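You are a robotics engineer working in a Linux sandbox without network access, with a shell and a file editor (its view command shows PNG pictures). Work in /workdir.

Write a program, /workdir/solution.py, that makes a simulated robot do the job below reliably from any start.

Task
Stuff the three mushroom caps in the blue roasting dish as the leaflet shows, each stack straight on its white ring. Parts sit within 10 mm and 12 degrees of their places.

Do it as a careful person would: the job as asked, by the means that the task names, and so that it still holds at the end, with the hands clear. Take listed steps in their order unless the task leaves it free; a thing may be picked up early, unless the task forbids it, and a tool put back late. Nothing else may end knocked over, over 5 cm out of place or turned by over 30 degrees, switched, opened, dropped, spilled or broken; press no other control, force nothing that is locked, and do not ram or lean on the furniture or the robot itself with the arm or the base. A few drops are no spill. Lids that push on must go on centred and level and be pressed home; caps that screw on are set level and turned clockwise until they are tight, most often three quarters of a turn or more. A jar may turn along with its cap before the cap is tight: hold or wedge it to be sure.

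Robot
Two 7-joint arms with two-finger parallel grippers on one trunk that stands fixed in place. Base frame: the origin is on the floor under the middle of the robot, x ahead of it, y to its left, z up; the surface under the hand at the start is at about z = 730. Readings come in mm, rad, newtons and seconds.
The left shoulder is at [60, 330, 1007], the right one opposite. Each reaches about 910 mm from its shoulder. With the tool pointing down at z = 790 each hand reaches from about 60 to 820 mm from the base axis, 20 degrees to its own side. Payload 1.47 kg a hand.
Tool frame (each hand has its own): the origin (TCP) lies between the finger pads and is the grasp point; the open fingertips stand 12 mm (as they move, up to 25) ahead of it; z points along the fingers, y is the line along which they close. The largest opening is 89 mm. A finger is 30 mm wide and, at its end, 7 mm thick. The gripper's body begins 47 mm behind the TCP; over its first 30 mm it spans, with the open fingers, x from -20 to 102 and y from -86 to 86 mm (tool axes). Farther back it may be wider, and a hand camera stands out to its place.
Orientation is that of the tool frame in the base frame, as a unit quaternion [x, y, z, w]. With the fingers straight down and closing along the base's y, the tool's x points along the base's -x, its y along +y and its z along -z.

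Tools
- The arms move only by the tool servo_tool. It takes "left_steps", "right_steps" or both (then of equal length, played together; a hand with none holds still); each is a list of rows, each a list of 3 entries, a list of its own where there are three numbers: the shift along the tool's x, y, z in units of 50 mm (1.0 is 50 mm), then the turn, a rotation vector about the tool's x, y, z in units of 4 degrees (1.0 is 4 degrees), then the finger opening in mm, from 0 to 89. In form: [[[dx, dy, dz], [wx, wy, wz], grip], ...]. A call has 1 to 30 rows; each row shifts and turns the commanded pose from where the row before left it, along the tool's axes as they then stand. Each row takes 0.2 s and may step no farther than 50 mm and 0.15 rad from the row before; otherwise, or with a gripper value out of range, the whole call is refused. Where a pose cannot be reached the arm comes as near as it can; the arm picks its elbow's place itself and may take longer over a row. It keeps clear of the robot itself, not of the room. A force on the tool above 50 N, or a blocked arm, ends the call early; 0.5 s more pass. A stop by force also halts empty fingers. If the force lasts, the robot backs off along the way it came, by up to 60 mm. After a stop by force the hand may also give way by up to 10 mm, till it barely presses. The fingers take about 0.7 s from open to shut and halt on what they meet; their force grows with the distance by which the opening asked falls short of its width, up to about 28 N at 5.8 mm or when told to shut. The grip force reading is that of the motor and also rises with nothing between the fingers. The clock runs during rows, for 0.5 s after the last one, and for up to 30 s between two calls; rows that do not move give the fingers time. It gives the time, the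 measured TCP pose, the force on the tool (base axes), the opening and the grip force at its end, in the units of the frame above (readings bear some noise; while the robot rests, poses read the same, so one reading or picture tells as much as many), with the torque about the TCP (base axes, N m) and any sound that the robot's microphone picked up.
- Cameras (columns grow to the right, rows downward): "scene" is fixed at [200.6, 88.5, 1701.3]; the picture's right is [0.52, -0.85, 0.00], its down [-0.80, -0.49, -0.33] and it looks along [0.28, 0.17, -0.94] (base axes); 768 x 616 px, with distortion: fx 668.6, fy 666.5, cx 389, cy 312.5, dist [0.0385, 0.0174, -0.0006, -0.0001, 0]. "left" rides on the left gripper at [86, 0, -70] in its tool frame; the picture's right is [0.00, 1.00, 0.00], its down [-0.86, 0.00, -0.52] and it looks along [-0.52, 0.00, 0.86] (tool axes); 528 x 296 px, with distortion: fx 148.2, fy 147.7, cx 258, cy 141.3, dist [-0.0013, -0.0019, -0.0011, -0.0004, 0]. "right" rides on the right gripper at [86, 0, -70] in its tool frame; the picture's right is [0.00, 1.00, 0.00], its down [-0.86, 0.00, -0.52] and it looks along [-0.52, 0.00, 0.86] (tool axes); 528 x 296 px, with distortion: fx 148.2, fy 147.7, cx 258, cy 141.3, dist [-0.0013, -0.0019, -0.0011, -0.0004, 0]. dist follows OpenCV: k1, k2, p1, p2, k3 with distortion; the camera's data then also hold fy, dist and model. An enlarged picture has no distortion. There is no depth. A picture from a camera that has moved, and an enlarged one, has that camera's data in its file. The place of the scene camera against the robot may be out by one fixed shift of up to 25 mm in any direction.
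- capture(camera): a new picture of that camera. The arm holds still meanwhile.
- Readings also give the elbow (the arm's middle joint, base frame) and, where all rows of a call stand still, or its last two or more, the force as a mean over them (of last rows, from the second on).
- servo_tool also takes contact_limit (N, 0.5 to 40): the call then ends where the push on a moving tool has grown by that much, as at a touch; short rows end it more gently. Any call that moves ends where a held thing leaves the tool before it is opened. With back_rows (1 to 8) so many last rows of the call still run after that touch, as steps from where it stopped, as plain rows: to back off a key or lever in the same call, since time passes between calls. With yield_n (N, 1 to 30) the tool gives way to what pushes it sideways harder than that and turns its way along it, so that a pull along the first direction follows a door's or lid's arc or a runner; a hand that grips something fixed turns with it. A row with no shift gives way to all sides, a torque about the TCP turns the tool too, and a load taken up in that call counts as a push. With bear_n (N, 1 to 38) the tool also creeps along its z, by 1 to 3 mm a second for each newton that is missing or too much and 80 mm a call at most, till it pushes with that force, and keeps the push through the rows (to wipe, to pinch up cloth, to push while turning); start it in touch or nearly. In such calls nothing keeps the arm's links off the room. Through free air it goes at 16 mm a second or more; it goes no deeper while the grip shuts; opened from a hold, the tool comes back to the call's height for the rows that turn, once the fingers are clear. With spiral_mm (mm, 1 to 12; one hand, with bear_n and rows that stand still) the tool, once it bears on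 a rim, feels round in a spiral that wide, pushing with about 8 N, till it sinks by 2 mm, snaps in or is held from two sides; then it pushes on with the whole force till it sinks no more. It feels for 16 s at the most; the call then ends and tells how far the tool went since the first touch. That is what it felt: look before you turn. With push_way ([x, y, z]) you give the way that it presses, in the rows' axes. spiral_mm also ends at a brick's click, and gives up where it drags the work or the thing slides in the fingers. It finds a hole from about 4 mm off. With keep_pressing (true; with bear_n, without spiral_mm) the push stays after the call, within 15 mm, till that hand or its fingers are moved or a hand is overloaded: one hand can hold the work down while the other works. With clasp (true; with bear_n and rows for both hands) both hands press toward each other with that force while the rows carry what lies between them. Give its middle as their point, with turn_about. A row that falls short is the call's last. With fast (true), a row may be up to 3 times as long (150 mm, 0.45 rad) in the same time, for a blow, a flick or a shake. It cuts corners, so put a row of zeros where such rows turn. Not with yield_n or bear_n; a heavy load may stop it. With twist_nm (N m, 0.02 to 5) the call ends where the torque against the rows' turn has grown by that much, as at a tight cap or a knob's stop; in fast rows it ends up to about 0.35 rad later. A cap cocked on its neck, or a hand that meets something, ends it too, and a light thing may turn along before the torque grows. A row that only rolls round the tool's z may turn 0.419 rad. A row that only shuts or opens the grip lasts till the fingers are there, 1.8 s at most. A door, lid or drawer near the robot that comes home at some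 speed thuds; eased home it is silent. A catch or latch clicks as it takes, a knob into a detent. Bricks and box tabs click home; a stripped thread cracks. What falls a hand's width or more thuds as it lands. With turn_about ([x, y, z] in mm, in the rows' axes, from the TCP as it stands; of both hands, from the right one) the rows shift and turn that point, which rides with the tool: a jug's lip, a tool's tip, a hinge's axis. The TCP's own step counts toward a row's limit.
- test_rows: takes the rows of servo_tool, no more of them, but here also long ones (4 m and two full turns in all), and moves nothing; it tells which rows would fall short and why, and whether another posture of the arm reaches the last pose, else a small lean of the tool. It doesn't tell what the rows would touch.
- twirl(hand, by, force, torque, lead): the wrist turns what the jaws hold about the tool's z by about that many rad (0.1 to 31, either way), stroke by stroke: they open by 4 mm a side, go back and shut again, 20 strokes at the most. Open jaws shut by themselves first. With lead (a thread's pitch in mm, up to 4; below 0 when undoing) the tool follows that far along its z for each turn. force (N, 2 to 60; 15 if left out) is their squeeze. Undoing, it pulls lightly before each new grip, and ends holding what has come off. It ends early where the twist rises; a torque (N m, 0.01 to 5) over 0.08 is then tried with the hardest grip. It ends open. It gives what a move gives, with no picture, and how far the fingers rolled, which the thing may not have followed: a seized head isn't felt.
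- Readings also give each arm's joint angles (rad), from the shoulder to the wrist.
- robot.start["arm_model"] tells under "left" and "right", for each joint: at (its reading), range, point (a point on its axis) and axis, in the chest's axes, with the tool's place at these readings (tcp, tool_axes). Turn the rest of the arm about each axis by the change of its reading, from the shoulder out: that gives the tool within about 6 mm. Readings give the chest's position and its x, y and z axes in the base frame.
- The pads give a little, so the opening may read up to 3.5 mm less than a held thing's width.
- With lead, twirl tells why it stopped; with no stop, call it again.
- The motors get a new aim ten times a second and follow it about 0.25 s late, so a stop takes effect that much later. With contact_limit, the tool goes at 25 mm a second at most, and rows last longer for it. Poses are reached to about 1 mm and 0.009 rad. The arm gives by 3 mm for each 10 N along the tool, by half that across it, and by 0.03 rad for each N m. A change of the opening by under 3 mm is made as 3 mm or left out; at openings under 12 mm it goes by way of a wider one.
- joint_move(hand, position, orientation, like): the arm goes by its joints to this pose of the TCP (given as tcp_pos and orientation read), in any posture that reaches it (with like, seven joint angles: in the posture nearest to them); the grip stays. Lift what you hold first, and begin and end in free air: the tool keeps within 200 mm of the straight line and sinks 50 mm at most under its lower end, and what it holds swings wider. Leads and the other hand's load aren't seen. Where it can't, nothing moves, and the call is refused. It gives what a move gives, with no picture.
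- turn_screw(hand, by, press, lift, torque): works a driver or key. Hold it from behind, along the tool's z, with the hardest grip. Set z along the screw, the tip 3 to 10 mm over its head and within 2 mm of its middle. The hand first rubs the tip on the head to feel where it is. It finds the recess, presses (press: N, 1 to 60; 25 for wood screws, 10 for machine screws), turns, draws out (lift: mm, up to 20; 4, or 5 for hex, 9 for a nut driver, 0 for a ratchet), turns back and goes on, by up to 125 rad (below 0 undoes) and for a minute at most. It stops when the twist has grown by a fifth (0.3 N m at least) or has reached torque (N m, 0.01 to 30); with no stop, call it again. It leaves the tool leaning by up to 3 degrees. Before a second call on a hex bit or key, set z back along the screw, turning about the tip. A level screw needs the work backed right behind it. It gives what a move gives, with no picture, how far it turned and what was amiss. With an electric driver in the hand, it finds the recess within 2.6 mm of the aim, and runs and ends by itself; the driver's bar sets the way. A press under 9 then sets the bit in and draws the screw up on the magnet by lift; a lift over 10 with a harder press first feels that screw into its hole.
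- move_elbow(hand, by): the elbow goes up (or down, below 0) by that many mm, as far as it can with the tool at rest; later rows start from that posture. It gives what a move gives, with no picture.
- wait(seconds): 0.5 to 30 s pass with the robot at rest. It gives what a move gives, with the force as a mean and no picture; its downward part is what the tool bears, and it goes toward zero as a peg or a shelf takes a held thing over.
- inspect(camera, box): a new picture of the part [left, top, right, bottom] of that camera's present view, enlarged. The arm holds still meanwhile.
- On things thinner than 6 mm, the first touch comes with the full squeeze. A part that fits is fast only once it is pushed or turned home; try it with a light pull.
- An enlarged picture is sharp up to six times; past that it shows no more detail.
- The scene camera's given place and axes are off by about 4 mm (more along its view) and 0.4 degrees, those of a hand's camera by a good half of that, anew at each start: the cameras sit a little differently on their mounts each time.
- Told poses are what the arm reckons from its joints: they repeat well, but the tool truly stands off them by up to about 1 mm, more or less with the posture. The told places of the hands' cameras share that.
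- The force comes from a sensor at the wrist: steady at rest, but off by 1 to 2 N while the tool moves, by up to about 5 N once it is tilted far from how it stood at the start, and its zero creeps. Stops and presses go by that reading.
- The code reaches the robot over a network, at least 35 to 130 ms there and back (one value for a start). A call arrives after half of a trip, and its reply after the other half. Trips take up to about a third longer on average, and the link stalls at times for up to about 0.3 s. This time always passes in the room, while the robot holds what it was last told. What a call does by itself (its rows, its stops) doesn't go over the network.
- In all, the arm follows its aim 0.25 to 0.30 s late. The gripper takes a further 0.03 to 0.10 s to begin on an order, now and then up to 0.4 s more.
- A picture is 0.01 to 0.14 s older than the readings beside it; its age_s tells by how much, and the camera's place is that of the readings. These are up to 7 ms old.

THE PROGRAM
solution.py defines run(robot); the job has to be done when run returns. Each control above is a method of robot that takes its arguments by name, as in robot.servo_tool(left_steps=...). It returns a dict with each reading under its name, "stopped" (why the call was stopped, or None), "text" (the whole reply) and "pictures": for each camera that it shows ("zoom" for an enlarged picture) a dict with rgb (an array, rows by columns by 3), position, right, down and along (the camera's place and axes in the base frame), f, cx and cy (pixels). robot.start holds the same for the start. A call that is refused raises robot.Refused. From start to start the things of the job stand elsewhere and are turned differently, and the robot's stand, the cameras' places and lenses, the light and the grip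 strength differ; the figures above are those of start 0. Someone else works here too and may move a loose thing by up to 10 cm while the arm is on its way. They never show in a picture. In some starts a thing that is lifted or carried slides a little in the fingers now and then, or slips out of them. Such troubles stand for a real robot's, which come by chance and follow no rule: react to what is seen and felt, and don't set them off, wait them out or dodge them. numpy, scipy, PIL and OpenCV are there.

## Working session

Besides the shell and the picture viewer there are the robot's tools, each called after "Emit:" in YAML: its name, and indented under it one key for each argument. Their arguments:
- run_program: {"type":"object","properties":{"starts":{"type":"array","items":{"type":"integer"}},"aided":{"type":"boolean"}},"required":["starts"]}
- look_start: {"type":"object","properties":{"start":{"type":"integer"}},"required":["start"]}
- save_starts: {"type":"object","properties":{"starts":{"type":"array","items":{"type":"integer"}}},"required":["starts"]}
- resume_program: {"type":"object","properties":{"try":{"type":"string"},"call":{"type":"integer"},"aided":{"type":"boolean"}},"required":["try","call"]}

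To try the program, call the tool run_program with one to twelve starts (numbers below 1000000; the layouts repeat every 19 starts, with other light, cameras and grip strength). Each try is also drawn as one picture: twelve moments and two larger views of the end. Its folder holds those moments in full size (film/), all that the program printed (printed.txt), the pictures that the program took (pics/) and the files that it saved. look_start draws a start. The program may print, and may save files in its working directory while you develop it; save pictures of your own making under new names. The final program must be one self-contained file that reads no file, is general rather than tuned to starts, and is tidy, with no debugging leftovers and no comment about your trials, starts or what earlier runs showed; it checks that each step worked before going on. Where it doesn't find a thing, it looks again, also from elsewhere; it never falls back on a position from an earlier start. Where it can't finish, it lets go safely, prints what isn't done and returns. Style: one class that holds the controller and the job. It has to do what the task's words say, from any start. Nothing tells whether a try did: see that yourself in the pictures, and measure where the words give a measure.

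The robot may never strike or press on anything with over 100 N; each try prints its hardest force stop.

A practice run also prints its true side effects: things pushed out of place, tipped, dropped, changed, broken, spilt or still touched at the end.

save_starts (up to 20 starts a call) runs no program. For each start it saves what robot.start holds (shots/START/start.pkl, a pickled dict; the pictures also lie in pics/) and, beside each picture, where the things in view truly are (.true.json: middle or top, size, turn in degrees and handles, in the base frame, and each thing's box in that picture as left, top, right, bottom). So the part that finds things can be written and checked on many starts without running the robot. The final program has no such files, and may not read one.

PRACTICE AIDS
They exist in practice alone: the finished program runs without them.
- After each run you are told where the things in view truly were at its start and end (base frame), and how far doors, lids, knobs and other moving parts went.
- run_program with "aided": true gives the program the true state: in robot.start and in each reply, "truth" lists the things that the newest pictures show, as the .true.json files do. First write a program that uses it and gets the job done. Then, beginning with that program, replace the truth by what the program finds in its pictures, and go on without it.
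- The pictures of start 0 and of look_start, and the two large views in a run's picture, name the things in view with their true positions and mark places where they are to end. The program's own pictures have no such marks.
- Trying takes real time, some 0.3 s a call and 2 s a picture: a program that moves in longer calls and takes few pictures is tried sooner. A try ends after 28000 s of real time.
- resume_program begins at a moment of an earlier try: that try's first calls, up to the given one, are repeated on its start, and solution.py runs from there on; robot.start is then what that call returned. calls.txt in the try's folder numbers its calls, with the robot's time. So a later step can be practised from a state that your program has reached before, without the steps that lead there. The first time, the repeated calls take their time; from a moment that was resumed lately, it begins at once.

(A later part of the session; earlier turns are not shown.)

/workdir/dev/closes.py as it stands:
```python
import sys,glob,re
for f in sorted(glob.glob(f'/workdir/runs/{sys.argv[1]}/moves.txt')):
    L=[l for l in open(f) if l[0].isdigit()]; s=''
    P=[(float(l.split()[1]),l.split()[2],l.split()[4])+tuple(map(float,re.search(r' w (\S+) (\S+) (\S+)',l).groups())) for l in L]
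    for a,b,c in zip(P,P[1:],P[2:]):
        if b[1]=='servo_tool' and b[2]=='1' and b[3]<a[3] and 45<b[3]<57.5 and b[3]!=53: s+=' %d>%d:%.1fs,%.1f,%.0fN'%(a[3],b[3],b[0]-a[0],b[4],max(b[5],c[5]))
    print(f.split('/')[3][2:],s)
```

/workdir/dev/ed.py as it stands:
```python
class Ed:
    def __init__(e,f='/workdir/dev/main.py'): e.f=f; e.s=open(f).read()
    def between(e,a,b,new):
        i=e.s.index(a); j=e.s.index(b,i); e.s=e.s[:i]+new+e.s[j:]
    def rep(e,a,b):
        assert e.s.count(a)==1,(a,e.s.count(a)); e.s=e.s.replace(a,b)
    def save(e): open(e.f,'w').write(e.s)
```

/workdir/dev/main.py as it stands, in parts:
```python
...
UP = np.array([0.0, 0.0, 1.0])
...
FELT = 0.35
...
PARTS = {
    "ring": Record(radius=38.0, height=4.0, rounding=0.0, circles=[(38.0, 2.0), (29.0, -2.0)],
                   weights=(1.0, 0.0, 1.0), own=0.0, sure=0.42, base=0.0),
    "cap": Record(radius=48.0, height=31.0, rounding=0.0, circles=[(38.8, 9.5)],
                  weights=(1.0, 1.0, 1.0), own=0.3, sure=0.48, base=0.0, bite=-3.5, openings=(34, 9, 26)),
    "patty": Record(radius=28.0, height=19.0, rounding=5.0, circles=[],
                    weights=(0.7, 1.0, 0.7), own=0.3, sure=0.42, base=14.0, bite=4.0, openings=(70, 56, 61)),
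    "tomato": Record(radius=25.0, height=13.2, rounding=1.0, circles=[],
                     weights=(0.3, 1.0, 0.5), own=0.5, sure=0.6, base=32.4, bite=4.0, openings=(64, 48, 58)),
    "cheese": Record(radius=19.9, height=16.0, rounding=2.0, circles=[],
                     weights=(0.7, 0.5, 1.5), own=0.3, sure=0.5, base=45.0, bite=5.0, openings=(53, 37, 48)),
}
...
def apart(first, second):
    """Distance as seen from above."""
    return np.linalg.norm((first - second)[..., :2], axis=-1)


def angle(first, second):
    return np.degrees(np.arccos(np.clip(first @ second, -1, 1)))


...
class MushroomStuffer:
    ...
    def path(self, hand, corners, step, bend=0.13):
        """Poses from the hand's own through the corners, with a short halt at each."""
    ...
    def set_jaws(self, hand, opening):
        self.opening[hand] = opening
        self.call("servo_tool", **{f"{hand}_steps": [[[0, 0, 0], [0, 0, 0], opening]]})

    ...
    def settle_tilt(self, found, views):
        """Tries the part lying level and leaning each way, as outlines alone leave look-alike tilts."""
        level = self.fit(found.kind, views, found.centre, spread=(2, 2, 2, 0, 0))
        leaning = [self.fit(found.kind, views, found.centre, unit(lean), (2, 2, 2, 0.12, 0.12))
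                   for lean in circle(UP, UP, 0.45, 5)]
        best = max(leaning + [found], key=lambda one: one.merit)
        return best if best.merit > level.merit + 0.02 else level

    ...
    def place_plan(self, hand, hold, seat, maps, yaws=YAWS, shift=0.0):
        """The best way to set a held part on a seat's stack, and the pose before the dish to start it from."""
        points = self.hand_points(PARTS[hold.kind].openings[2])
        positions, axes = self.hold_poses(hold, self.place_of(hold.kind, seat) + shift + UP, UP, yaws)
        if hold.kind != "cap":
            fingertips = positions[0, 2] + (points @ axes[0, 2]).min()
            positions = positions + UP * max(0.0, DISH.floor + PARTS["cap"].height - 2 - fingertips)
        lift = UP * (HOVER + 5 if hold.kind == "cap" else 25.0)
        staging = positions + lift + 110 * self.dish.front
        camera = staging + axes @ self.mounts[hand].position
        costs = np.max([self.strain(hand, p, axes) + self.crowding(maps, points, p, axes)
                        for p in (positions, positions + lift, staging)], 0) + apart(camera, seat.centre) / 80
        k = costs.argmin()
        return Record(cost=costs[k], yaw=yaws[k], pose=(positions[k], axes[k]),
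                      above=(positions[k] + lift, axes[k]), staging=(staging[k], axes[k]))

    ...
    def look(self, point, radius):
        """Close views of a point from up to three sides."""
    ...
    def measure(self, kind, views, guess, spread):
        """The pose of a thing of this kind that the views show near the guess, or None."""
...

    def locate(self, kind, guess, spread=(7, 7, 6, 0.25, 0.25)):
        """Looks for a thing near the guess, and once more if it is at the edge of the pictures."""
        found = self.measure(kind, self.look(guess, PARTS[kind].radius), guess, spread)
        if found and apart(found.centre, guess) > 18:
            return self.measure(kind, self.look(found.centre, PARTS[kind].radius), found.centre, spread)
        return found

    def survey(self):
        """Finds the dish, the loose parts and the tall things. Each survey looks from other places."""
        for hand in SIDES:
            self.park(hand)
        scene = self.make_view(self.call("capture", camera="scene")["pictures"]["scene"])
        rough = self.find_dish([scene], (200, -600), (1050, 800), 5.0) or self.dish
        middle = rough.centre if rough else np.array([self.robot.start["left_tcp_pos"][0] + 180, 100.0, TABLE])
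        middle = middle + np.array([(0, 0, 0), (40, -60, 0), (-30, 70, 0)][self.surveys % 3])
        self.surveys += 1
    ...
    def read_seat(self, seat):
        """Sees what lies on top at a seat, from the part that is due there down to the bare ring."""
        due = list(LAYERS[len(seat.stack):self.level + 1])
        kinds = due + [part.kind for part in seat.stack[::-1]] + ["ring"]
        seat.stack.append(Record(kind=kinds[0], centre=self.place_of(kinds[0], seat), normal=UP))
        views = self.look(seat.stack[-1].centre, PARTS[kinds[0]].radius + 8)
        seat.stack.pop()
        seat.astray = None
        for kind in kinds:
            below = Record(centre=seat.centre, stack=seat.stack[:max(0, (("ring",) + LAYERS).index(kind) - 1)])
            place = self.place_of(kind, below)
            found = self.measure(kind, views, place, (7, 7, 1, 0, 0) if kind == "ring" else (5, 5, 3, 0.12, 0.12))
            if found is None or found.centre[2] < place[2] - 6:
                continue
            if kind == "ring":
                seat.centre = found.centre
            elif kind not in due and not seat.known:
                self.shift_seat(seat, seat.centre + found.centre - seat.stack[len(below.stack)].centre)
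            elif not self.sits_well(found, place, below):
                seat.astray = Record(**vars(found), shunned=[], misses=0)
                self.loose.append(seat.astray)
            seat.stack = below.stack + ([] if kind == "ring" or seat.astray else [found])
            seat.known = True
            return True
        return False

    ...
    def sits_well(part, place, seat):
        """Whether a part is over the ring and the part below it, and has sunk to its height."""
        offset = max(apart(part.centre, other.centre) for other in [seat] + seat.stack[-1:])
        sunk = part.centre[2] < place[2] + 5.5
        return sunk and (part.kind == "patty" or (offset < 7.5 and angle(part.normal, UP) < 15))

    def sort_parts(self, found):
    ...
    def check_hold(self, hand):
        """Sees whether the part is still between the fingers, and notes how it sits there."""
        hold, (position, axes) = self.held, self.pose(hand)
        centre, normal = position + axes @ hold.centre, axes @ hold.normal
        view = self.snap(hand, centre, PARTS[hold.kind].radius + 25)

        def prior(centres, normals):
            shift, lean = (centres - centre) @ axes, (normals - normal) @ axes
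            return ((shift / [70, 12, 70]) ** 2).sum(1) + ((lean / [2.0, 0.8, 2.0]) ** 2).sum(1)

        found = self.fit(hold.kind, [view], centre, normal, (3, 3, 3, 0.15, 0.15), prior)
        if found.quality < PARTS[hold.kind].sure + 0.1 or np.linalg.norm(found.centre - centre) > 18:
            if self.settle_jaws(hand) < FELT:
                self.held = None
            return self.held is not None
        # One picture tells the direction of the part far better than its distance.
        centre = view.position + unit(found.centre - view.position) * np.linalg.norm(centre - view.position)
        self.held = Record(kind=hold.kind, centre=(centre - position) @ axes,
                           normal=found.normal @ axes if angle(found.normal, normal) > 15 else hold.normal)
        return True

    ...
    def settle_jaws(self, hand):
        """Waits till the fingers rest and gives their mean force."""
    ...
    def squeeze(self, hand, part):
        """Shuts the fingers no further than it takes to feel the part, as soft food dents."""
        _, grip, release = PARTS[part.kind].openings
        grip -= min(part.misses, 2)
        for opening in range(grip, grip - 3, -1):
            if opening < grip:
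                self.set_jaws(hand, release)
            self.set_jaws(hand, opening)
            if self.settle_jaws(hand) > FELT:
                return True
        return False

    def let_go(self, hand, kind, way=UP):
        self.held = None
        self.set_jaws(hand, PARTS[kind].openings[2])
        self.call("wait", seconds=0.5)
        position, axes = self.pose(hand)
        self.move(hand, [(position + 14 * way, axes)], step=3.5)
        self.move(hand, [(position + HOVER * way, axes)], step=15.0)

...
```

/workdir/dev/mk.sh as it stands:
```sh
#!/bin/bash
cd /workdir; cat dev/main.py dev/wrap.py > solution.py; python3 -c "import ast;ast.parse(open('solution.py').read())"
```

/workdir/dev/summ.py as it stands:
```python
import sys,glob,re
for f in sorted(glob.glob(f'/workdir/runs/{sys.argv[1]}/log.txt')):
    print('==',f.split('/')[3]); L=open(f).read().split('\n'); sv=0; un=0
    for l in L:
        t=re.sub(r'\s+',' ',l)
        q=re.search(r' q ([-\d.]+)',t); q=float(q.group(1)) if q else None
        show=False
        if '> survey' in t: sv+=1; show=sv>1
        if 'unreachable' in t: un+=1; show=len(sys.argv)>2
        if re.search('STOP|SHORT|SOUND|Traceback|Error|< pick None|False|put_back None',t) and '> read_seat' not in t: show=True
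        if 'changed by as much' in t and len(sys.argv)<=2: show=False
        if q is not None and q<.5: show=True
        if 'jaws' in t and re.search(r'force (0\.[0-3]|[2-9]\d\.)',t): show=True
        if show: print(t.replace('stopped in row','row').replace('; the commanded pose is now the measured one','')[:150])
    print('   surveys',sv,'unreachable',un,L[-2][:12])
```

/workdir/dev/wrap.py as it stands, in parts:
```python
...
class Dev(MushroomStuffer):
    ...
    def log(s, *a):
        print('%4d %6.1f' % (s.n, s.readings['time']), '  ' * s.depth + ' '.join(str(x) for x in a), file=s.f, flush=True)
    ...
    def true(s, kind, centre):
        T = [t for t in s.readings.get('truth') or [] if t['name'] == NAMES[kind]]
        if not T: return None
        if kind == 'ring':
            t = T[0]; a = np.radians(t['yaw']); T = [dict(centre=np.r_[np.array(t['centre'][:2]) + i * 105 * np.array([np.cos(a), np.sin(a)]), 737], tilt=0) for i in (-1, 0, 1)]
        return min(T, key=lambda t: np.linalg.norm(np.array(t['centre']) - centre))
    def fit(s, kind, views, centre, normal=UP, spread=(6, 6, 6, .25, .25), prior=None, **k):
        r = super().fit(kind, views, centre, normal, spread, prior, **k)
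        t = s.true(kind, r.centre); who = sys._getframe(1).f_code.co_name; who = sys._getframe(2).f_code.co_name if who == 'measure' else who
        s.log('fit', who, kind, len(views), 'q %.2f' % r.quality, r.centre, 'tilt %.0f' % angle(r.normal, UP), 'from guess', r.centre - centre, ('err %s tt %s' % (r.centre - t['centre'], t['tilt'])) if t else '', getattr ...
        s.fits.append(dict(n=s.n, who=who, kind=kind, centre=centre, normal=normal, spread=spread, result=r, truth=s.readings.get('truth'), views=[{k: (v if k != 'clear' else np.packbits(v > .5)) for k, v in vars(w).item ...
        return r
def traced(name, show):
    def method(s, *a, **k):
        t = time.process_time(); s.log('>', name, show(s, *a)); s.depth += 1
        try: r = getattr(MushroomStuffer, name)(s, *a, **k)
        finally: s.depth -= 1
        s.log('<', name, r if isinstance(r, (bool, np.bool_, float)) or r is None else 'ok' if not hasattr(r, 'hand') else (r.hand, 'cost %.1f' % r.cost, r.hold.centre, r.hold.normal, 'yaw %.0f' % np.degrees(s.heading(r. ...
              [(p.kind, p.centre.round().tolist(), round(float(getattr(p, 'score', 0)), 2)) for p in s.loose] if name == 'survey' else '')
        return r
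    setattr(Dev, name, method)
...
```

View /tmp/a.png

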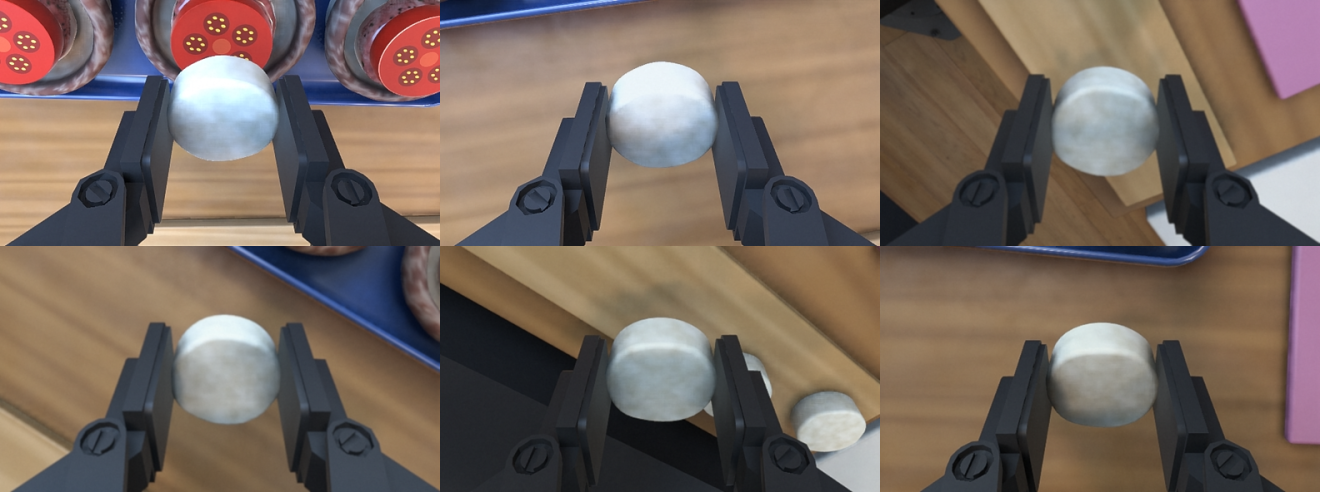

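```bash
cd /workdir; python3 - <<'E'
import sys,re;sys.path.insert(0,'dev')
from ed import Ed
e=Ed()
e.rep("level.merit + 0.02","level.merit + 0.06")
e.rep("angle(found.normal, normal) > 15","angle(found.normal, normal) > 18")
e.rep("own=0.5, sure=0.6,","own=0.5, sure=0.65,")
e.rep("own=0.3, sure=0.5,","own=0.3, sure=0.52,")
e.rep("openings=(70, 56, 61)","openings=(70, 55, 61)")
e.between("    def locate(","    def survey(",'''    def locate(self, kind, guess):
        """Looks for a loose part near the guess, and once more if it is at the edge of the pictures."""
        for _ in range(2):
            views = self.look(guess, PARTS[kind].radius)
            found = self.measure(kind, views, guess, (7, 7, 6, 0.25, 0.25))
            if found is None:
                return None
            if apart(found.centre, guess) < 18:
                break
            guess = found.centre
        return self.settle_tilt(found, views)

''')
e.rep("(5, 5, 3, 0.12, 0.12))","(5, 5, 3, 0.05, 0.05))")
e.rep('''        sunk = part.centre[2] < place[2] + 5.5
        return sunk and (part.kind == "patty" or (offset < 7.5 and angle(part.normal, UP) < 15))
''','''        return part.centre[2] < place[2] + 5.5 and (part.kind == "patty" or offset < 7.5)
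''')
e.between("        _, grip, release = PARTS[part.kind].openings","    def let_go(",'''        wide, grip, _ = PARTS[part.kind].openings
        grip -= min(part.misses, 1)
        for opening, enough in zip(range(grip, grip - 3, -1), (2 * FELT, 2 * FELT, FELT)):
            if opening < grip:
                self.set_jaws(hand, wide)
            self.set_jaws(hand, opening)
            if self.settle_jaws(hand) > enough:
                return True
        return False

''')
e.rep('else 25.0)','else 20.0)')
e.save()
e=Ed('dev/wrap.py')
e.rep("        t = s.true(kind, r.centre); who","        if sys._getframe(1).f_code.co_name in ('settle_tilt', '<listcomp>'): return r\n        t = s.true(kind, r.centre); who")
e.rep("def traced(","""    def settle_tilt(s, found, views):
        r = super().settle_tilt(found, views); t = s.true(r.kind, r.centre)
        d = angle(r.normal, UP); tt = min(t['tilt'], 180 - t['tilt']) if t else d
        if d > 0 or tt > 3: s.log('tilt %.0f true %s' % (d, tt), 'TILTWRONG' if abs(d - tt) > 6 else '')
        return r
def traced(""")
e.save()
e=Ed('dev/summ.py'); e.rep("'STOP|","'TILTWRONG|STOP|"); e.save()
E
dev/mk.sh
```

```text
(no output)
```

Emit:
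run_program:
  starts: [116,117,118,120,121,122,125,127,128,131]
  aided: true

```text
start 116: the program ran to its end; ended at 838 s after 744 calls; force stops 0; side effects: none; picture: runs/020_start116/film.png
truly, at the start (base frame, mm): roasting dish middle [579.0, 31.0, 741.0], turned -88.0 degrees; mushroom cap middle [420.0, 105.0, 745.0], turned 90.0 degrees; lamb patty middle [414.0, -299.0, 745.0], turned 27.0 degrees; tomato slice middle [324.0, 208.0, 736.0], turned 90.0 degrees; goat cheese round middle [317.0, -145.0, 748.0], turned 90.0 degrees; mushroom cap middle [420.0, -17.0, 745.0], turned 140.0 degrees; lamb patty middle [529.0, -281.0, 747.0], turned -142.0 degrees; tomato slice middle [287.0, 120.0, 746.0], turned -73.0 degrees; goat cheese round middle [317.0, -211.0, 748.0], turned 90.0 degrees; mushroom cap middle [420.0, -139.0, 745.0], turned -170.0 degrees; lamb patty middle [705.0, -274.0, 739.0], turned -156.0 degrees; tomato slice middle [317.0, -66.0, 746.0], turned 140.0 degrees; goat cheese round middle [317.0, -277.0, 748.0], turned 90.0 degrees; lamb skewer middle [544.0, 287.0, 829.0], turned 90.0 degrees; lamb skewer middle [608.0, 288.0, 829.0], turned 137.0 degrees; patty board middle [500.0, -243.0, 734.0], turned -90.0 degrees
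truly, at the end (base frame, mm): roasting dish middle [579.0, 31.0, 741.0], turned -88.0 degrees; mushroom cap middle [577.0, 138.0, 750.0], turned -179.0 degrees; lamb patty middle [579.0, 29.0, 758.0], turned -63.0 degrees; tomato slice middle [578.0, 137.0, 774.0], turned 49.0 degrees; goat cheese round middle [578.0, 136.0, 788.0], turned 129.0 degrees; mushroom cap middle [584.0, -77.0, 750.0], turned -130.0 degrees; lamb patty middle [584.0, -78.0, 758.0], turned 117.0 degrees; tomato slice middle [579.0, 29.0, 774.0], turned -33.0 degrees; goat cheese round middle [583.0, -75.0, 788.0], turned 41.0 degrees; mushroom cap middle [578.0, 29.0, 750.0], turned 69.0 degrees; lamb patty middle [577.0, 139.0, 758.0], turned -110.0 degrees; tomato slice middle [585.0, -75.0, 774.0], turned 50.0 degrees; goat cheese round middle [577.0, 29.0, 788.0], turned 70.0 degrees; mixing wheel middle [342.0, -575.0, 754.0], turned 90.0 degrees; spout cap middle [342.0, -490.0, 748.0], turned 90.0 degrees; drying board middle [387.0, -530.0, 739.0], turned -90.0 degrees

start 117: the program ran to its end; ended at 766 s after 737 calls; force stops 0; side effects: none; picture: runs/020_start117/film.png
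truly, at the start (base frame, mm): roasting dish middle [581.0, 154.0, 741.0], turned -93.0 degrees; mushroom cap middle [420.0, 255.0, 745.0], turned 90.0 degrees; lamb patty middle [417.0, -93.0, 747.0], turned 90.0 degrees; tomato slice middle [296.0, 312.0, 741.0], turned 60.0 degrees; goat cheese round middle [413.0, -158.0, 738.0], turned -93.0 degrees; mushroom cap middle [420.0, 133.0, 745.0], turned 140.0 degrees; lamb patty middle [501.0, -138.0, 747.0], turned -1.0 degrees; tomato slice middle [303.0, 188.0, 746.0], turned 95.0 degrees; goat cheese round middle [317.0, -61.0, 748.0], turned 90.0 degrees; mushroom cap middle [420.0, 11.0, 745.0], turned -170.0 degrees; lamb patty middle [602.0, -134.0, 747.0], turned -177.0 degrees; tomato slice middle [295.0, 99.0, 746.0], turned -180.0 degrees; goat cheese round middle [270.0, -157.0, 745.0], turned -164.0 degrees; lamb skewer middle [544.0, 437.0, 829.0], turned 90.0 degrees; lamb skewer middle [608.0, 437.0, 829.0], turned 137.0 degrees; lamb skewer middle [539.0, 501.0, 829.0], turned -176.0 degrees
truly, at the end (base frame, mm): roasting dish middle [581.0, 154.0, 741.0], turned -93.0 degrees; mushroom cap middle [575.0, 46.0, 750.0], turned 61.0 degrees; lamb patty middle [588.0, 259.0, 758.0], turned 156.0 degrees; tomato slice middle [575.0, 46.0, 774.0], turned 151.0 degrees; goat cheese round middle [573.0, 46.0, 788.0], turned -153.0 degrees; mushroom cap middle [581.0, 152.0, 750.0], turned 131.0 degrees; lamb patty middle [581.0, 150.0, 758.0], turned -82.0 degrees; tomato slice middle [580.0, 153.0, 774.0], turned 134.0 degrees; goat cheese round middle [580.0, 153.0, 788.0], turned 171.0 degrees; mushroom cap middle [588.0, 259.0, 751.0], turned -166.0 degrees; lamb patty middle [576.0,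 44.0, 758.0], turned 93.0 degrees; tomato slice middle [587.0, 260.0, 774.0], turned -157.0 degrees; goat cheese round middle [585.0, 261.0, 788.0], turned -167.0 degrees; mixing wheel middle [342.0, -425.0, 754.0], turned 90.0 degrees; lamb skewer middle [541.0, 563.0, 829.0], turned -82.0 degrees; lamb skewer middle [539.0, 501.0, 829.0], turned -176.0 degrees

start 118: the program ran to its end; ended at 738 s after 703 calls; force stops 0; side effects: none; picture: runs/020_start118/film.png
truly, at the start (base frame, mm): roasting dish middle [691.0, 136.0, 741.0], turned -90.0 degrees; mushroom cap middle [559.0, 310.0, 745.0], turned 96.0 degrees; lamb patty middle [510.0, -149.0, 745.0], turned 172.0 degrees; tomato slice middle [417.0, 250.0, 746.0], turned 90.0 degrees; goat cheese round middle [417.0, 5.0, 748.0], turned 90.0 degrees; mushroom cap middle [533.0, 144.0, 745.0], turned 147.0 degrees; lamb patty middle [600.0, -93.0, 747.0], turned 160.0 degrees; tomato slice middle [453.0, 382.0, 736.0], turned 170.0 degrees; goat cheese round middle [417.0, -61.0, 748.0], turned 90.0 degrees; mushroom cap middle [543.0, 14.0, 745.0], turned 177.0 degrees; lamb patty middle [765.0, -121.0, 739.0], turned 168.0 degrees; tomato slice middle [417.0, 84.0, 746.0], turned 140.0 degrees; goat cheese round middle [388.0, -143.0, 748.0], turned 70.0 degrees; lamb skewer middle [644.0, 437.0, 829.0], turned 90.0 degrees; shaker lid middle [527.0, -332.0, 766.0], turned 90.0 degrees; spout cap middle [442.0, -340.0, 748.0], turned 90.0 degrees
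truly, at the end (base frame, mm): roasting dish middle [691.0, 136.0, 741.0], turned -90.0 degrees; mushroom cap middle [689.0, 239.0, 750.0], turned 154.0 degrees; lamb patty middle [692.0, 134.0, 758.0], turned -68.0 degrees; tomato slice middle [691.0, 32.0, 774.0], turned 90.0 degrees; goat cheese round middle [690.0, 134.0, 788.0], turned -168.0 degrees; mushroom cap middle [692.0, 29.0, 750.0], turned -52.0 degrees; lamb patty middle [689.0, 239.0, 758.0], turned -110.0 degrees; tomato slice middle [689.0, 239.0, 774.0], turned -132.0 degrees; goat cheese round middle [689.0, 238.0, 788.0], turned -150.0 degrees; mushroom cap middle [692.0, 134.0, 750.0], turned -154.0 degrees; lamb patty middle [692.0, 30.0, 758.0], turned 137.0 degrees; tomato slice middle [691.0, 136.0, 774.0], turned 110.0 degrees; goat cheese round middle [690.0, 32.0, 788.0], turned 30.0 degrees; mixing wheel middle [442.0, -425.0, 754.0], turned 90.0 degrees; spout cap middle [442.0, -340.0, 748.0], turned 90.0 degrees; sealing ring middle [527.0, -425.0, 750.0], turned 90.0 degrees

start 120: the program ran to its end; ended at 683 s after 653 calls; force stops 0; side effects: none; picture: runs/020_start120/film.png
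truly, at the start (base frame, mm): roasting dish middle [729.0, 204.0, 741.0], turned -88.0 degrees; mushroom cap middle [570.0, 305.0, 745.0], turned 90.0 degrees; lamb patty middle [580.0, -61.0, 747.0], turned 91.0 degrees; tomato slice middle [507.0, 477.0, 736.0], turned 69.0 degrees; goat cheese round middle [467.0, 55.0, 748.0], turned 90.0 degrees; mushroom cap middle [570.0, 183.0, 745.0], turned 140.0 degrees; lamb patty middle [663.0, -60.0, 747.0], turned 161.0 degrees; tomato slice middle [467.0, 217.0, 746.0], turned 115.0 degrees; goat cheese round middle [438.0, -17.0, 748.0], turned 1.0 degrees; mushroom cap middle [585.0, 57.0, 745.0], turned -174.0 degrees; lamb patty middle [782.0, -98.0, 747.0], turned -7.0 degrees; tomato slice middle [467.0, 134.0, 746.0], turned 140.0 degrees; goat cheese round middle [440.0, -94.0, 748.0], turned -159.0 degrees; patty board middle [663.0, -60.0, 734.0], turned -89.0 degrees; shaker lid middle [577.0, -282.0, 766.0], turned 90.0 degrees; spout cap middle [492.0, -290.0, 748.0], turned 90.0 degrees
truly, at the end (base frame, mm): roasting dish middle [729.0, 204.0, 741.0], turned -88.0 degrees; mushroom cap middle [731.0, 202.0, 751.0], turned 92.0 degrees; lamb patty middle [728.0, 306.0, 758.0], turned -169.0 degrees; tomato slice middle [727.0, 310.0, 774.0], turned 59.0 degrees; goat cheese round middle [729.0, 202.0, 788.0], turned 120.0 degrees; mushroom cap middle [733.0, 96.0, 751.0], turned 160.0 degrees; lamb patty middle [732.0, 202.0, 758.0], turned -160.0 degrees; tomato slice middle [732.0, 204.0, 774.0], turned 64.0 degrees; goat cheese round middle [733.0, 97.0, 788.0], turned 81.0 degrees; mushroom cap middle [727.0, 308.0, 751.0], turned 165.0 degrees; lamb patty middle [734.0, 94.0, 759.0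], turned 4.0 degrees; tomato slice middle [733.0, 96.0, 774.0], turned 160.0 degrees; goat cheese round middle [729.0, 310.0, 788.0], turned -68.0 degrees; mixing wheel middle [492.0, -375.0, 754.0], turned 90.0 degrees

start 121: the program ran to its end; ended at 756 s after 688 calls; force stops 0; side effects: none; picture: runs/020_start121/film.png
truly, at the start (base frame, mm): roasting dish middle [651.0, 135.0, 741.0], turned -87.0 degrees; mushroom cap middle [474.0, 327.0, 745.0], turned 86.0 degrees; lamb patty middle [465.0, -144.0, 747.0], turned 61.0 degrees; tomato slice middle [359.0, 363.0, 736.0], turned 140.0 degrees; goat cheese round middle [348.0, -10.0, 748.0], turned -157.0 degrees; mushroom cap middle [477.0, 165.0, 745.0], turned 143.0 degrees; lamb patty middle [559.0, -96.0, 747.0], turned 161.0 degrees; tomato slice middle [367.0, 167.0, 746.0], turned 115.0 degrees; goat cheese round middle [367.0, -74.0, 748.0], turned 1.0 degrees; mushroom cap middle [498.0, 29.0, 745.0], turned -176.0 degrees; lamb patty middle [667.0, -148.0, 745.0], turned 174.0 degrees; tomato slice middle [326.0, 71.0, 745.0], turned 95.0 degrees; goat cheese round middle [332.0, -148.0, 748.0], turned -40.0 degrees; shaker lid middle [477.0, -332.0, 766.0], turned 90.0 degrees; shaker beaker middle [580.0, -430.0, 796.0], turned -90.0 degrees; patty board middle [559.0, -96.0, 734.0], turned -89.0 degrees
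truly, at the end (base frame, mm): roasting dish middle [651.0, 135.0, 741.0], turned -87.0 degrees; mushroom cap middle [648.0, 240.0, 750.0], turned 176.0 degrees; lamb patty middle [653.0, 134.0, 758.0], turned 152.0 degrees; tomato slice middle [647.0, 240.0, 774.0], turned 171.0 degrees; goat cheese round middle [644.0, 241.0, 788.0], turned -98.0 degrees; mushroom cap middle [658.0, 28.0, 750.0], turned -156.0 degrees; lamb patty middle [647.0, 240.0, 758.0], turned -79.0 degrees; tomato slice middle [657.0, 29.0, 774.0], turned 175.0 degrees; goat cheese round middle [650.0, 135.0, 788.0], turned 91.0 degrees; mushroom cap middle [652.0, 134.0, 750.0], turned -178.0 degrees; lamb patty middle [658.0, 28.0, 758.0], turned 83.0 degrees; tomato slice middle [652.0, 133.0, 774.0], turned 137.0 degrees; goat cheese round middle [656.0, 29.0, 788.0], turned 139.0 degrees; mixing wheel middle [392.0, -425.0, 754.0], turned 90.0 degrees; sealing ring middle [477.0, -425.0, 750.0], turned 90.0 degrees; spout cap middle [392.0, -340.0, 748.0], turned 90.0 degrees

start 122: the program ran to its end; ended at 765 s after 702 calls; force stops 0; side effects: none; picture: runs/020_start122/film.png
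truly, at the start (base frame, mm): roasting dish middle [691.0, 110.0, 741.0], turned -96.0 degrees; mushroom cap middle [528.0, 267.0, 745.0], turned 87.0 degrees; lamb patty middle [515.0, -198.0, 747.0], turned 9.0 degrees; tomato slice middle [382.0, 184.0, 746.0], turned -160.0 degrees; goat cheese round middle [417.0, -45.0, 748.0], turned 90.0 degrees; mushroom cap middle [524.0, 127.0, 745.0], turned 140.0 degrees; lamb patty middle [607.0, -211.0, 745.0], turned -22.0 degrees; tomato slice middle [498.0, 414.0, 736.0], turned 132.0 degrees; goat cheese round middle [417.0, -111.0, 748.0], turned 90.0 degrees; mushroom cap middle [520.0, -32.0, 745.0], turned 174.0 degrees; lamb patty middle [738.0, -213.0, 744.0], turned 33.0 degrees; tomato slice middle [417.0, 34.0, 746.0], turned 140.0 degrees; goat cheese round middle [417.0, -177.0, 748.0], turned 90.0 degrees; shaker lid middle [527.0, -382.0, 766.0], turned 90.0 degrees; spout cap middle [442.0, -390.0, 748.0], turned 90.0 degrees; topping board middle [417.0, 15.0, 735.0], turned -90.0 degrees
truly, at the end (base frame, mm): roasting dish middle [691.0, 110.0, 741.0], turned -96.0 degrees; mushroom cap middle [705.0, 217.0, 751.0], turned 46.0 degrees; lamb patty middle [705.0, 218.0, 759.0], turned 139.0 degrees; tomato slice middle [691.0, 112.0, 774.0], turned -130.0 degrees; goat cheese round middle [690.0, 111.0, 788.0], turned 161.0 degrees; mushroom cap middle [695.0, 110.0, 751.0], turned -152.0 degrees; lamb patty middle [681.0, 4.0, 759.0], turned -133.0 degrees; tomato slice middle [680.0, 4.0, 774.0], turned 162.0 degrees; goat cheese round middle [705.0, 219.0, 788.0], turned 151.0 degrees; mushroom cap middle [682.0, 2.0, 751.0], turned -85.0 degrees; lamb patty middle [693.0, 113.0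, 759.0], turned -27.0 degrees; tomato slice middle [704.0, 220.0, 774.0], turned 131.0 degrees; goat cheese round middle [679.0, 4.0, 788.0], turned 19.0 degrees; mixing wheel middle [442.0, -475.0, 754.0], turned 90.0 degrees; spout cap middle [442.0, -390.0, 748.0], turned 90.0 degrees; drying board middle [487.0, -430.0, 739.0], turned -90.0 degrees

start 125: the program ran to its end; ended at 785 s after 683 calls; force stops 0; side effects: none; picture: runs/020_start125/film.png
truly, at the start (base frame, mm): roasting dish middle [686.0, 57.0, 741.0], turned -87.0 degrees; mushroom cap middle [541.0, 177.0, 745.0], turned 84.0 degrees; lamb patty middle [687.0, -217.0, 747.0], turned -180.0 degrees; tomato slice middle [477.0, 297.0, 736.0], turned 105.0 degrees; goat cheese round middle [381.0, -94.0, 748.0], turned 30.0 degrees; mushroom cap middle [524.0, 35.0, 745.0], turned 136.0 degrees; lamb patty middle [600.0, -193.0, 747.0], turned 160.0 degrees; tomato slice middle [388.0, 80.0, 746.0], turned 14.0 degrees; goat cheese round middle [495.0, -215.0, 746.0], turned 129.0 degrees; mushroom cap middle [520.0, -89.0, 745.0], turned -170.0 degrees; lamb patty middle [826.0, -171.0, 739.0], turned -49.0 degrees; tomato slice middle [417.0, -16.0, 746.0], turned 140.0 degrees; goat cheese round middle [433.0, -266.0, 746.0], turned -7.0 degrees; lamb skewer middle [644.0, 337.0, 829.0], turned 90.0 degrees; shaker lid middle [527.0, -432.0, 766.0], turned 90.0 degrees; lamb skewer middle [639.0, 401.0, 829.0], turned -176.0 degrees
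truly, at the end (base frame, mm): roasting dish middle [686.0, 57.0, 741.0], turned -87.0 degrees; mushroom cap middle [684.0, 164.0, 751.0], turned 13.0 degrees; lamb patty middle [688.0, 56.0, 758.0], turned -179.0 degrees; tomato slice middle [681.0, 164.0, 774.0], turned 75.0 degrees; goat cheese round middle [681.0, 164.0, 788.0], turned 120.0 degrees; mushroom cap middle [688.0, 56.0, 750.0], turned 88.0 degrees; lamb patty middle [695.0, -50.0, 758.0], turned 140.0 degrees; tomato slice middle [687.0, 56.0, 774.0], turned 53.0 degrees; goat cheese round middle [688.0, 56.0, 788.0], turned 39.0 degrees; mushroom cap middle [694.0, -49.0, 750.0], turned 49.0 degrees; lamb patty middle [684.0, 163.0, 759.0], turned -19.0 degrees; tomato slice middle [693.0, -50.0, 774.0], turned 60.0 degrees; goat cheese round middle [692.0, -49.0, 788.0], turned -99.0 degrees; mixing wheel middle [442.0, -525.0, 754.0], turned 90.0 degrees; spout cap middle [442.0, -440.0, 748.0], turned 90.0 degrees; drying board middle [487.0, -480.0, 739.0], turned -90.0 degrees

start 127: the program ran to its end; ended at 890 s after 770 calls; force stops 0; side effects: none; picture: runs/020_start127/film.png
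truly, at the start (base frame, mm): roasting dish middle [634.0, 51.0, 741.0], turned -95.0 degrees; mushroom cap middle [477.0, 194.0, 745.0], turned 83.0 degrees; lamb patty middle [467.0, -193.0, 747.0], turned 90.0 degrees; tomato slice middle [361.0, 195.0, 745.0], turned 58.0 degrees; goat cheese round middle [318.0, -104.0, 744.0], turned 74.0 degrees; mushroom cap middle [470.0, 33.0, 745.0], turned 140.0 degrees; lamb patty middle [607.0, -186.0, 747.0], turned 63.0 degrees; tomato slice middle [344.0, 108.0, 746.0], turned -166.0 degrees; goat cheese round middle [391.0, -214.0, 748.0], turned 20.0 degrees; mushroom cap middle [470.0, -89.0, 745.0], turned -170.0 degrees; lamb patty middle [786.0, -218.0, 739.0], turned -76.0 degrees; tomato slice middle [341.0, 19.0, 746.0], turned 103.0 degrees; goat cheese round middle [319.0, -240.0, 744.0], turned -148.0 degrees; lamb skewer middle [594.0, 337.0, 829.0], turned 90.0 degrees; topping board middle [367.0, -35.0, 735.0], turned -90.0 degrees; lamb skewer middle [658.0, 338.0, 829.0], turned 137.0 degrees
truly, at the end (base frame, mm): roasting dish middle [634.0, 51.0, 741.0], turned -95.0 degrees; mushroom cap middle [636.0, 51.0, 750.0], turned 121.0 degrees; lamb patty middle [627.0, -54.0, 758.0], turned 70.0 degrees; tomato slice middle [636.0, 50.0, 774.0], turned 0.0 degrees; goat cheese round middle [645.0, 158.0, 788.0], turned -155.0 degrees; mushroom cap middle [645.0, 157.0, 750.0], turned 129.0 degrees; lamb patty middle [635.0, 52.0, 758.0], turned 53.0 degrees; tomato slice middle [644.0, 158.0, 774.0], turned -165.0 degrees; goat cheese round middle [625.0, -54.0, 788.0], turned -1.0 degrees; mushroom cap middle [627.0, -55.0, 750.0], turned 131.0 degrees; lamb patty middle [645.0, 157.0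, 758.0], turned -136.0 degrees; tomato slice middle [626.0, -54.0, 774.0], turned 12.0 degrees; goat cheese round middle [635.0, 49.0, 788.0], turned -120.0 degrees; mixing wheel middle [392.0, -525.0, 754.0], turned 90.0 degrees; spout cap middle [392.0, -440.0, 748.0], turned 90.0 degrees; drying board middle [437.0, -480.0, 739.0], turned -90.0 degrees

start 128: the program ran to its end; ended at 979 s after 798 calls; force stops 0; side effects: none; picture: runs/020_start128/film.png
truly, at the start (base frame, mm): roasting dish middle [694.0, 62.0, 741.0], turned -91.0 degrees; mushroom cap middle [507.0, 271.0, 745.0], turned 76.0 degrees; lamb patty middle [503.0, -253.0, 747.0], turned 93.0 degrees; tomato slice middle [386.0, 256.0, 736.0], turned -65.0 degrees; goat cheese round middle [417.0, -95.0, 748.0], turned 90.0 degrees; mushroom cap middle [543.0, 51.0, 745.0], turned 146.0 degrees; lamb patty middle [609.0, -207.0, 747.0], turned 160.0 degrees; tomato slice middle [417.0, 67.0, 746.0], turned 115.0 degrees; goat cheese round middle [417.0, -161.0, 748.0], turned 90.0 degrees; mushroom cap middle [518.0, -97.0, 745.0], turned -176.0 degrees; lamb patty middle [790.0, -184.0, 739.0], turned 126.0 degrees; tomato slice middle [417.0, -16.0, 746.0], turned 140.0 degrees; goat cheese round middle [417.0, -227.0, 748.0], turned 90.0 degrees; patty board middle [609.0, -207.0, 734.0], turned -90.0 degrees; shaker lid middle [527.0, -432.0, 766.0], turned 90.0 degrees; spout cap middle [442.0, -440.0, 748.0], turned 90.0 degrees
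truly, at the end (base frame, mm): roasting dish middle [694.0, 62.0, 741.0], turned -91.0 degrees; mushroom cap middle [699.0, 168.0, 751.0], turned 15.0 degrees; lamb patty middle [696.0, -44.0, 758.0], turned 4.0 degrees; tomato slice middle [695.0, 63.0, 774.0], turned -75.0 degrees; goat cheese round middle [698.0, 170.0, 788.0], turned 140.0 degrees; mushroom cap middle [696.0, 60.0, 750.0], turned -33.0 degrees; lamb patty middle [698.0, 169.0, 759.0], turned 153.0 degrees; tomato slice middle [697.0, 169.0, 774.0], turned 125.0 degrees; goat cheese round middle [698.0, 62.0, 788.0], turned 39.0 degrees; mushroom cap middle [694.0, -43.0, 750.0], turned 92.0 degrees; lamb patty middle [695.0, 60.0, 758.0], turned 126.0 degrees; tomato slice middle [694.0, -43.0, 774.0], turned 50.0 degrees; goat cheese round middle [692.0, -44.0, 788.0], turned 29.0 degrees; mixing wheel middle [442.0, -525.0, 754.0], turned 90.0 degrees; spout cap middle [442.0, -440.0, 748.0], turned 90.0 degrees; drying board middle [487.0, -480.0, 739.0], turned -90.0 degrees

start 131: the program ran to its end; ended at 739 s after 720 calls; force stops 0; side effects: none; picture: runs/020_start131/film.png
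truly, at the start (base frame, mm): roasting dish middle [523.0, 178.0, 741.0], turned -94.0 degrees; mushroom cap middle [370.0, 255.0, 745.0], turned 90.0 degrees; lamb patty middle [337.0, -124.0, 747.0], turned 155.0 degrees; tomato slice middle [304.0, 409.0, 736.0], turned 164.0 degrees; goat cheese round middle [267.0, 5.0, 748.0], turned 90.0 degrees; mushroom cap middle [370.0, 133.0, 745.0], turned 140.0 degrees; lamb patty middle [489.0, -125.0, 747.0], turned 104.0 degrees; tomato slice middle [222.0, 168.0, 744.0], turned 4.0 degrees; goat cheese round middle [267.0, -61.0, 748.0], turned 90.0 degrees; mushroom cap middle [370.0, 11.0, 745.0], turned -170.0 degrees; lamb patty middle [579.0, -105.0, 747.0], turned 151.0 degrees; tomato slice middle [267.0, 84.0, 746.0], turned 140.0 degrees; goat cheese round middle [267.0, -127.0, 748.0], turned 90.0 degrees; lamb skewer middle [494.0, 437.0, 829.0], turned 90.0 degrees; lamb skewer middle [558.0, 437.0, 829.0], turned 137.0 degrees; patty board middle [450.0, -93.0, 734.0], turned -90.0 degrees
truly, at the end (base frame, mm): roasting dish middle [523.0, 178.0, 741.0], turned -94.0 degrees; mushroom cap middle [519.0, 177.0, 751.0], turned 81.0 degrees; lamb patty middle [527.0, 284.0, 758.0], turned 145.0 degrees; tomato slice middle [527.0, 285.0, 774.0], turned 104.0 degrees; goat cheese round middle [515.0, 71.0, 788.0], turned 150.0 degrees; mushroom cap middle [528.0, 284.0, 750.0], turned 131.0 degrees; lamb patty middle [515.0, 70.0, 758.0], turned -6.0 degrees; tomato slice middle [520.0, 180.0, 774.0], turned -25.0 degrees; goat cheese round middle [519.0, 179.0, 788.0], turned 170.0 degrees; mushroom cap middle [515.0, 69.0, 750.0], turned -151.0 degrees; lamb patty middle [519.0, 178.0, 759.0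], turned 145.0 degrees; tomato slice middle [515.0, 71.0, 774.0], turned -160.0 degrees; goat cheese round middle [528.0, 286.0, 788.0], turned 130.0 degrees; lamb skewer middle [491.0, 563.0, 829.0], turned -82.0 degrees; mixing wheel middle [292.0, -425.0, 754.0], turned 90.0 degrees; lamb skewer middle [489.0, 501.0, 829.0], turned -176.0 degrees
```

```bash
cd /workdir; python3 dev/summ.py '020_*' | grep -v "fit seat_shift ring" | cut -c1-135; python3 dev/closes.py '020_*' | cut -c1-200
```

```text
== 020_start116
 282 337.9 fit pick patty 1 q 0.10 [ 719.9 -278. 739.7] tilt 0 from guess [14.4 -3. 0. ] err [-49.1 -42. 0.7] tt 0 
 282 337.9 < pick None cpu 0.3 
 292 348.3 fit locate patty 3 q 0.03 [ 783.5 -277.6 753.9] tilt 7 from guess [78.1 -2.7 14.2] err [ 14.5 -41.6 14.9] tt 0 
 292 348.3 fit locate patty 3 q 0.19 [ 770.6 -251.5 739.6] tilt 70 from guess [-12.9 26.1 -14.4] err [ 1.6 -15.5 0.6] tt 0 
 292 348.3 < stack_one False cpu 0.8 
 292 348.3 > survey 
 390 463.6 jaws 55 55.1 force 0.38
 397 470.8 STOP right row 1 (right hand): the held thing left the tool [ 768.6 -237.8 766.6]
   surveys 2 unreachable 0  745  838.0 
== 020_start117
 60 61.0 fit read_seat cap 3 q 0.49 [587.3 259.6 729.3] tilt 14 from guess [ 8.6 4.7 -21.2] err [167.3 4.6 -15.7] tt 0 
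 167 170.2 STOP left row 8 (left hand): the held thing left the tool [381.8 -11.5 816.8]
 169 171.0 fit check_hold cap 1 q 0.13 [415.8 14.2 789.5] tilt 3 from guess [-2.8 4.7 2.6] err [15.8 17.2 44.5] tt 0 
 173 175.5 jaws 9 8.7 force 0.05
 173 175.5 < pick None cpu 0.3 
 252 252.5 fit check_hold patty 1 q 0.28 [ 599.6 -124.5 784.9] tilt 6 from guess [-2.7 9.4 -5. ] err [-2.4 14.5 37.9] tt 19 
 256 256.9 jaws 55 54.9 force 0.10
 256 256.9 < pick None cpu 0.5 
 429 454.7 STOP left row 7 (left hand): the held thing left the tool [294.7 98.1 801.5]
 431 455.6 fit check_hold tomato 1 q 0.37 [301.4 90.8 777.1] tilt 4 from guess [ 7.6 -6.6 -10.9] err [ 7.4 -6.2 31.1] tt 0 
 435 460.0 jaws 48 47.6 force 0.08
 435 460.0 < pick None cpu 0.6 
   surveys 1 unreachable 0  737  766.4 
== 020_start118
 73 73.3 fit pick cap 1 q 0.15 [514.4 139.8 744. ] tilt 0 from guess [-18.8 -5.3 0. ] err [ -4.6 -67.2 -1. ] tt 0 
 73 73.3 < pick None cpu 0.2 
 169 162.2 fit locate cap 3 q 0.47 [522.4 204. 750.7] tilt 6 from guess [-10.9 59. 6.7] err [ 3.4 -3. 5.7] tt 0 
 169 162.2 < stack_one False cpu 0.6 
 169 162.2 > survey 
   surveys 2 unreachable 0  703  738.4 
== 020_start120
 372 408.6 STOP left row 1 (left hand): the held thing left the tool [507.3 474.4 759.3]
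   surveys 1 unreachable 0  653  683.3 
== 020_start121
 603 676.0 STOP right row 6 (right hand): the held thing left the tool [ 331.8 -147.2 796.4]
 605 677.4 fit check_hold cheese 1 q 0.41 [ 344.3 -135.2 790.7] tilt 8 from guess [12.1 12.2 1.3] err [22.3 12.8 45.7] tt 27 
 609 682.0 jaws 37 36.9 force 0.03
 609 682.0 < pick None cpu 0.5 
   surveys 1 unreachable 0  688  756.2 
== 020_start122
 116 113.2 fit pick cap 1 q 0.22 [513.5 130.4 745.8] tilt 0 from guess [-11.9 4. 0. ] err [-14.5 -70.6 0.8] tt 0 
 116 113.2 < pick None cpu 0.2 
 169 169.0 fit locate cap 3 q 0.40 [533.1 183.9 758.6] tilt 5 from guess [ 7.8 57.5 12.8] err [ 5.1 -17.1 13.6] tt 0 
 169 169.0 < stack_one False cpu 0.6 
 169 169.0 > survey 
 306 326.6 STOP right row 1 (right hand): the held thing left the tool [ 739. -220.4 763.1]
   surveys 2 unreachable 0  702  765.4 
== 020_start125
 318 366.3 fit check_hold patty 1 q 0.30 [ 825.5 -171.3 778.1] tilt 6 from guess [-0. 0.2 -3.3] err [-0.5 -1.3 39.1] tt 0 
 322 371.1 jaws 55 54.9 force 0.08
 322 371.1 < pick None cpu 0.6 
   surveys 1 unreachable 0  683  785.2 
== 020_start127
 309 335.1 < pick None cpu 0.2 
 318 342.3 < pick None cpu 0.3 
 327 350.8 < pick None cpu 0.3 
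 327 350.8 < stack_one False cpu 2.6 
 327 350.8 > survey 
 484 560.4 fit seat_shift patty 1 q 0.47 [636.4 51.4 758.5] tilt 0 from guess [2.3 0.2 0. ] err [ 1.4 -0.6 0.5] tt 0 
 601 681.0 fit locate cheese 3 q 0.35 [ 331. -304.3 713.6] tilt 59 from guess [ -5. 3.7 -33.1] err [ 12. -64.3 -30.4] tt 22 
 601 681.0 fit locate cheese 3 q 0.34 [ 330.5 -303.8 712. ] tilt 52 from guess [-0.5 0.5 -1.6] err [ 11.5 -63.8 -32. ] tt 22 
 601 681.0 < stack_one False cpu 0.8 
 601 681.0 > survey 
   surveys 3 unreachable 0  771  889.7 
== 020_start128
 77 95.0 fit locate cap 3 q 0.21 [528.3 42.1 773.3] tilt 15 from guess [-8.7 -5.9 31.6] err [-15.7 -73.9 28.3] tt 0 
 77 95.0 fit locate cap 3 q 0.26 [517.2 63.3 786.2] tilt 36 from guess [-11.2 21.2 12.9] err [-26.8 -52.7 41.2] tt 0 
 77 95.0 < stack_one False cpu 0.7 
 77 95.0 > survey 
 310 376.9 STOP right row 9 (right hand): the held thing left the tool [594.6 -27.5 809.9]
 311 376.9 fit check_hold patty 1 q 0.14 [598. -27.5 790.5] tilt 2 from guess [3.6 0.9 1.9] err [-2. 46.5 51.5] tt 0 
 315 381.8 jaws 55 54.7 force 0.12
 315 381.8 < deliver False cpu 0.2 
 315 381.8 < stack_one False cpu 2.9 
 315 381.8 > survey 
 370 457.5 fit read_seat patty 3 q 0.28 [714.6 46.9 760.9] tilt 12 from guess [ 18.2 -12.2 2.4] err [18.6 90.9 1.9] tt 0 
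 370 457.5 fit read_seat patty 3 q 0.32 [718.4 52.3 777. ] tilt 32 from guess [ 3.9 5.4 16.1] err [22.4 96.3 18. ] tt 0 
 379 463.1 fit read_seat patty 3 q 0.31 [721.3 157.5 775.6] tilt 12 from guess [20.4 -9.8 17.1] err [ 25.3 201.5 16.6] tt 0 
 379 463.1 fit read_seat patty 3 q 0.33 [721.8 158.3 782.8] tilt 24 from guess [0.4 0.8 7.2] err [ 25.8 202.3 23.8] tt 0 
   surveys 3 unreachable 0  798  978.8 
== 020_start131
 123 121.8 jaws 9 8.7 force 0.05
 129 127.9 jaws 8 7.5 force 0.05
 135 134.1 jaws 7 7.5 force 0.10
 137 137.2 < pick None cpu 0.2 
 190 186.3 fit locate cap 3 q 0.19 [366. 275. 762.4] tilt 44 from guess [-3.5 19.6 16.5] err [-46. -72. 17.4] tt 0 
 190 186.3 fit locate cap 3 q 0.19 [366.1 274.8 762.4] tilt 45 from guess [ 0.1 -0.1 -0. ] err [-45.9 -72.2 17.4] tt 0 
 190 186.3 < stack_one False cpu 0.6 
 190 186.3 > survey 
   surveys 2 unreachable 4  722  738.6 
0_start116  70>55:1.0s,55.1,1N 70>55:1.0s,55.6,1N 70>55:1.0s,55.1,1N 70>54:1.3s,54.9,1N 64>48:1.2s,48.4,2N 64>48:1.0s,48.9,2N 64>48:1.1s,48.9,2N
0_start117  70>55:1.1s,55.7,1N 70>55:1.0s,55.7,1N 70>55:1.0s,55.7,2N 70>54:1.0s,55.2,2N 64>48:1.0s,48.7,2N 64>48:1.0s,48.4,2N 64>48:1.0s,48.7,1N 64>47:1.0s,47.9,3N
0_start118  70>55:1.0s,55.6,2N 70>55:1.0s,55.3,1N 70>55:1.0s,55.6,1N 64>48:1.8s,48.5,1N 64>48:2.2s,48.8,1N 64>48:1.0s,48.8,2N
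0_start120  70>55:1.2s,55.7,2N 70>55:1.0s,55.7,1N 70>55:1.0s,55.0,1N 64>48:1.8s,48.6,2N 64>48:1.0s,48.3,2N 64>48:1.0s,48.6,2N
0_start121  70>55:1.0s,55.7,2N 70>55:1.1s,55.7,2N 70>55:1.0s,55.3,1N 64>48:1.0s,48.8,2N 64>48:1.0s,48.8,2N 64>48:1.0s,48.8,2N
0_start122  70>55:1.0s,55.6,2N 70>55:1.7s,55.6,2N 70>55:1.0s,55.6,2N 64>48:1.0s,47.6,3N 64>48:1.0s,47.6,3N 64>48:1.0s,47.6,3N
0_start125  70>55:1.0s,55.6,2N 70>55:1.0s,55.6,1N 70>55:1.0s,55.3,1N 70>54:1.0s,54.9,3N 64>48:1.1s,48.3,2N 64>48:1.0s,48.6,2N 64>48:1.0s,48.3,2N
0_start127  70>55:1.0s,55.7,2N 70>55:1.1s,55.2,1N 70>54:1.1s,54.7,2N 64>48:1.1s,48.5,2N 64>48:1.0s,48.7,1N 64>48:1.0s,48.5,2N
0_start128  70>55:1.1s,55.1,1N 70>55:1.1s,55.5,2N 70>55:1.1s,55.1,1N 70>55:1.1s,55.1,1N 64>48:1.1s,48.6,2N 64>48:1.1s,48.3,2N 64>48:1.9s,48.3,1N
0_start131  70>55:1.0s,55.5,1N 70>55:0.9s,55.5,2N 70>55:0.9s,55.5,2N 64>48:1.0s,48.9,2N 64>48:1.0s,48.9,2N 64>48:1.0s,48.3,1N
```

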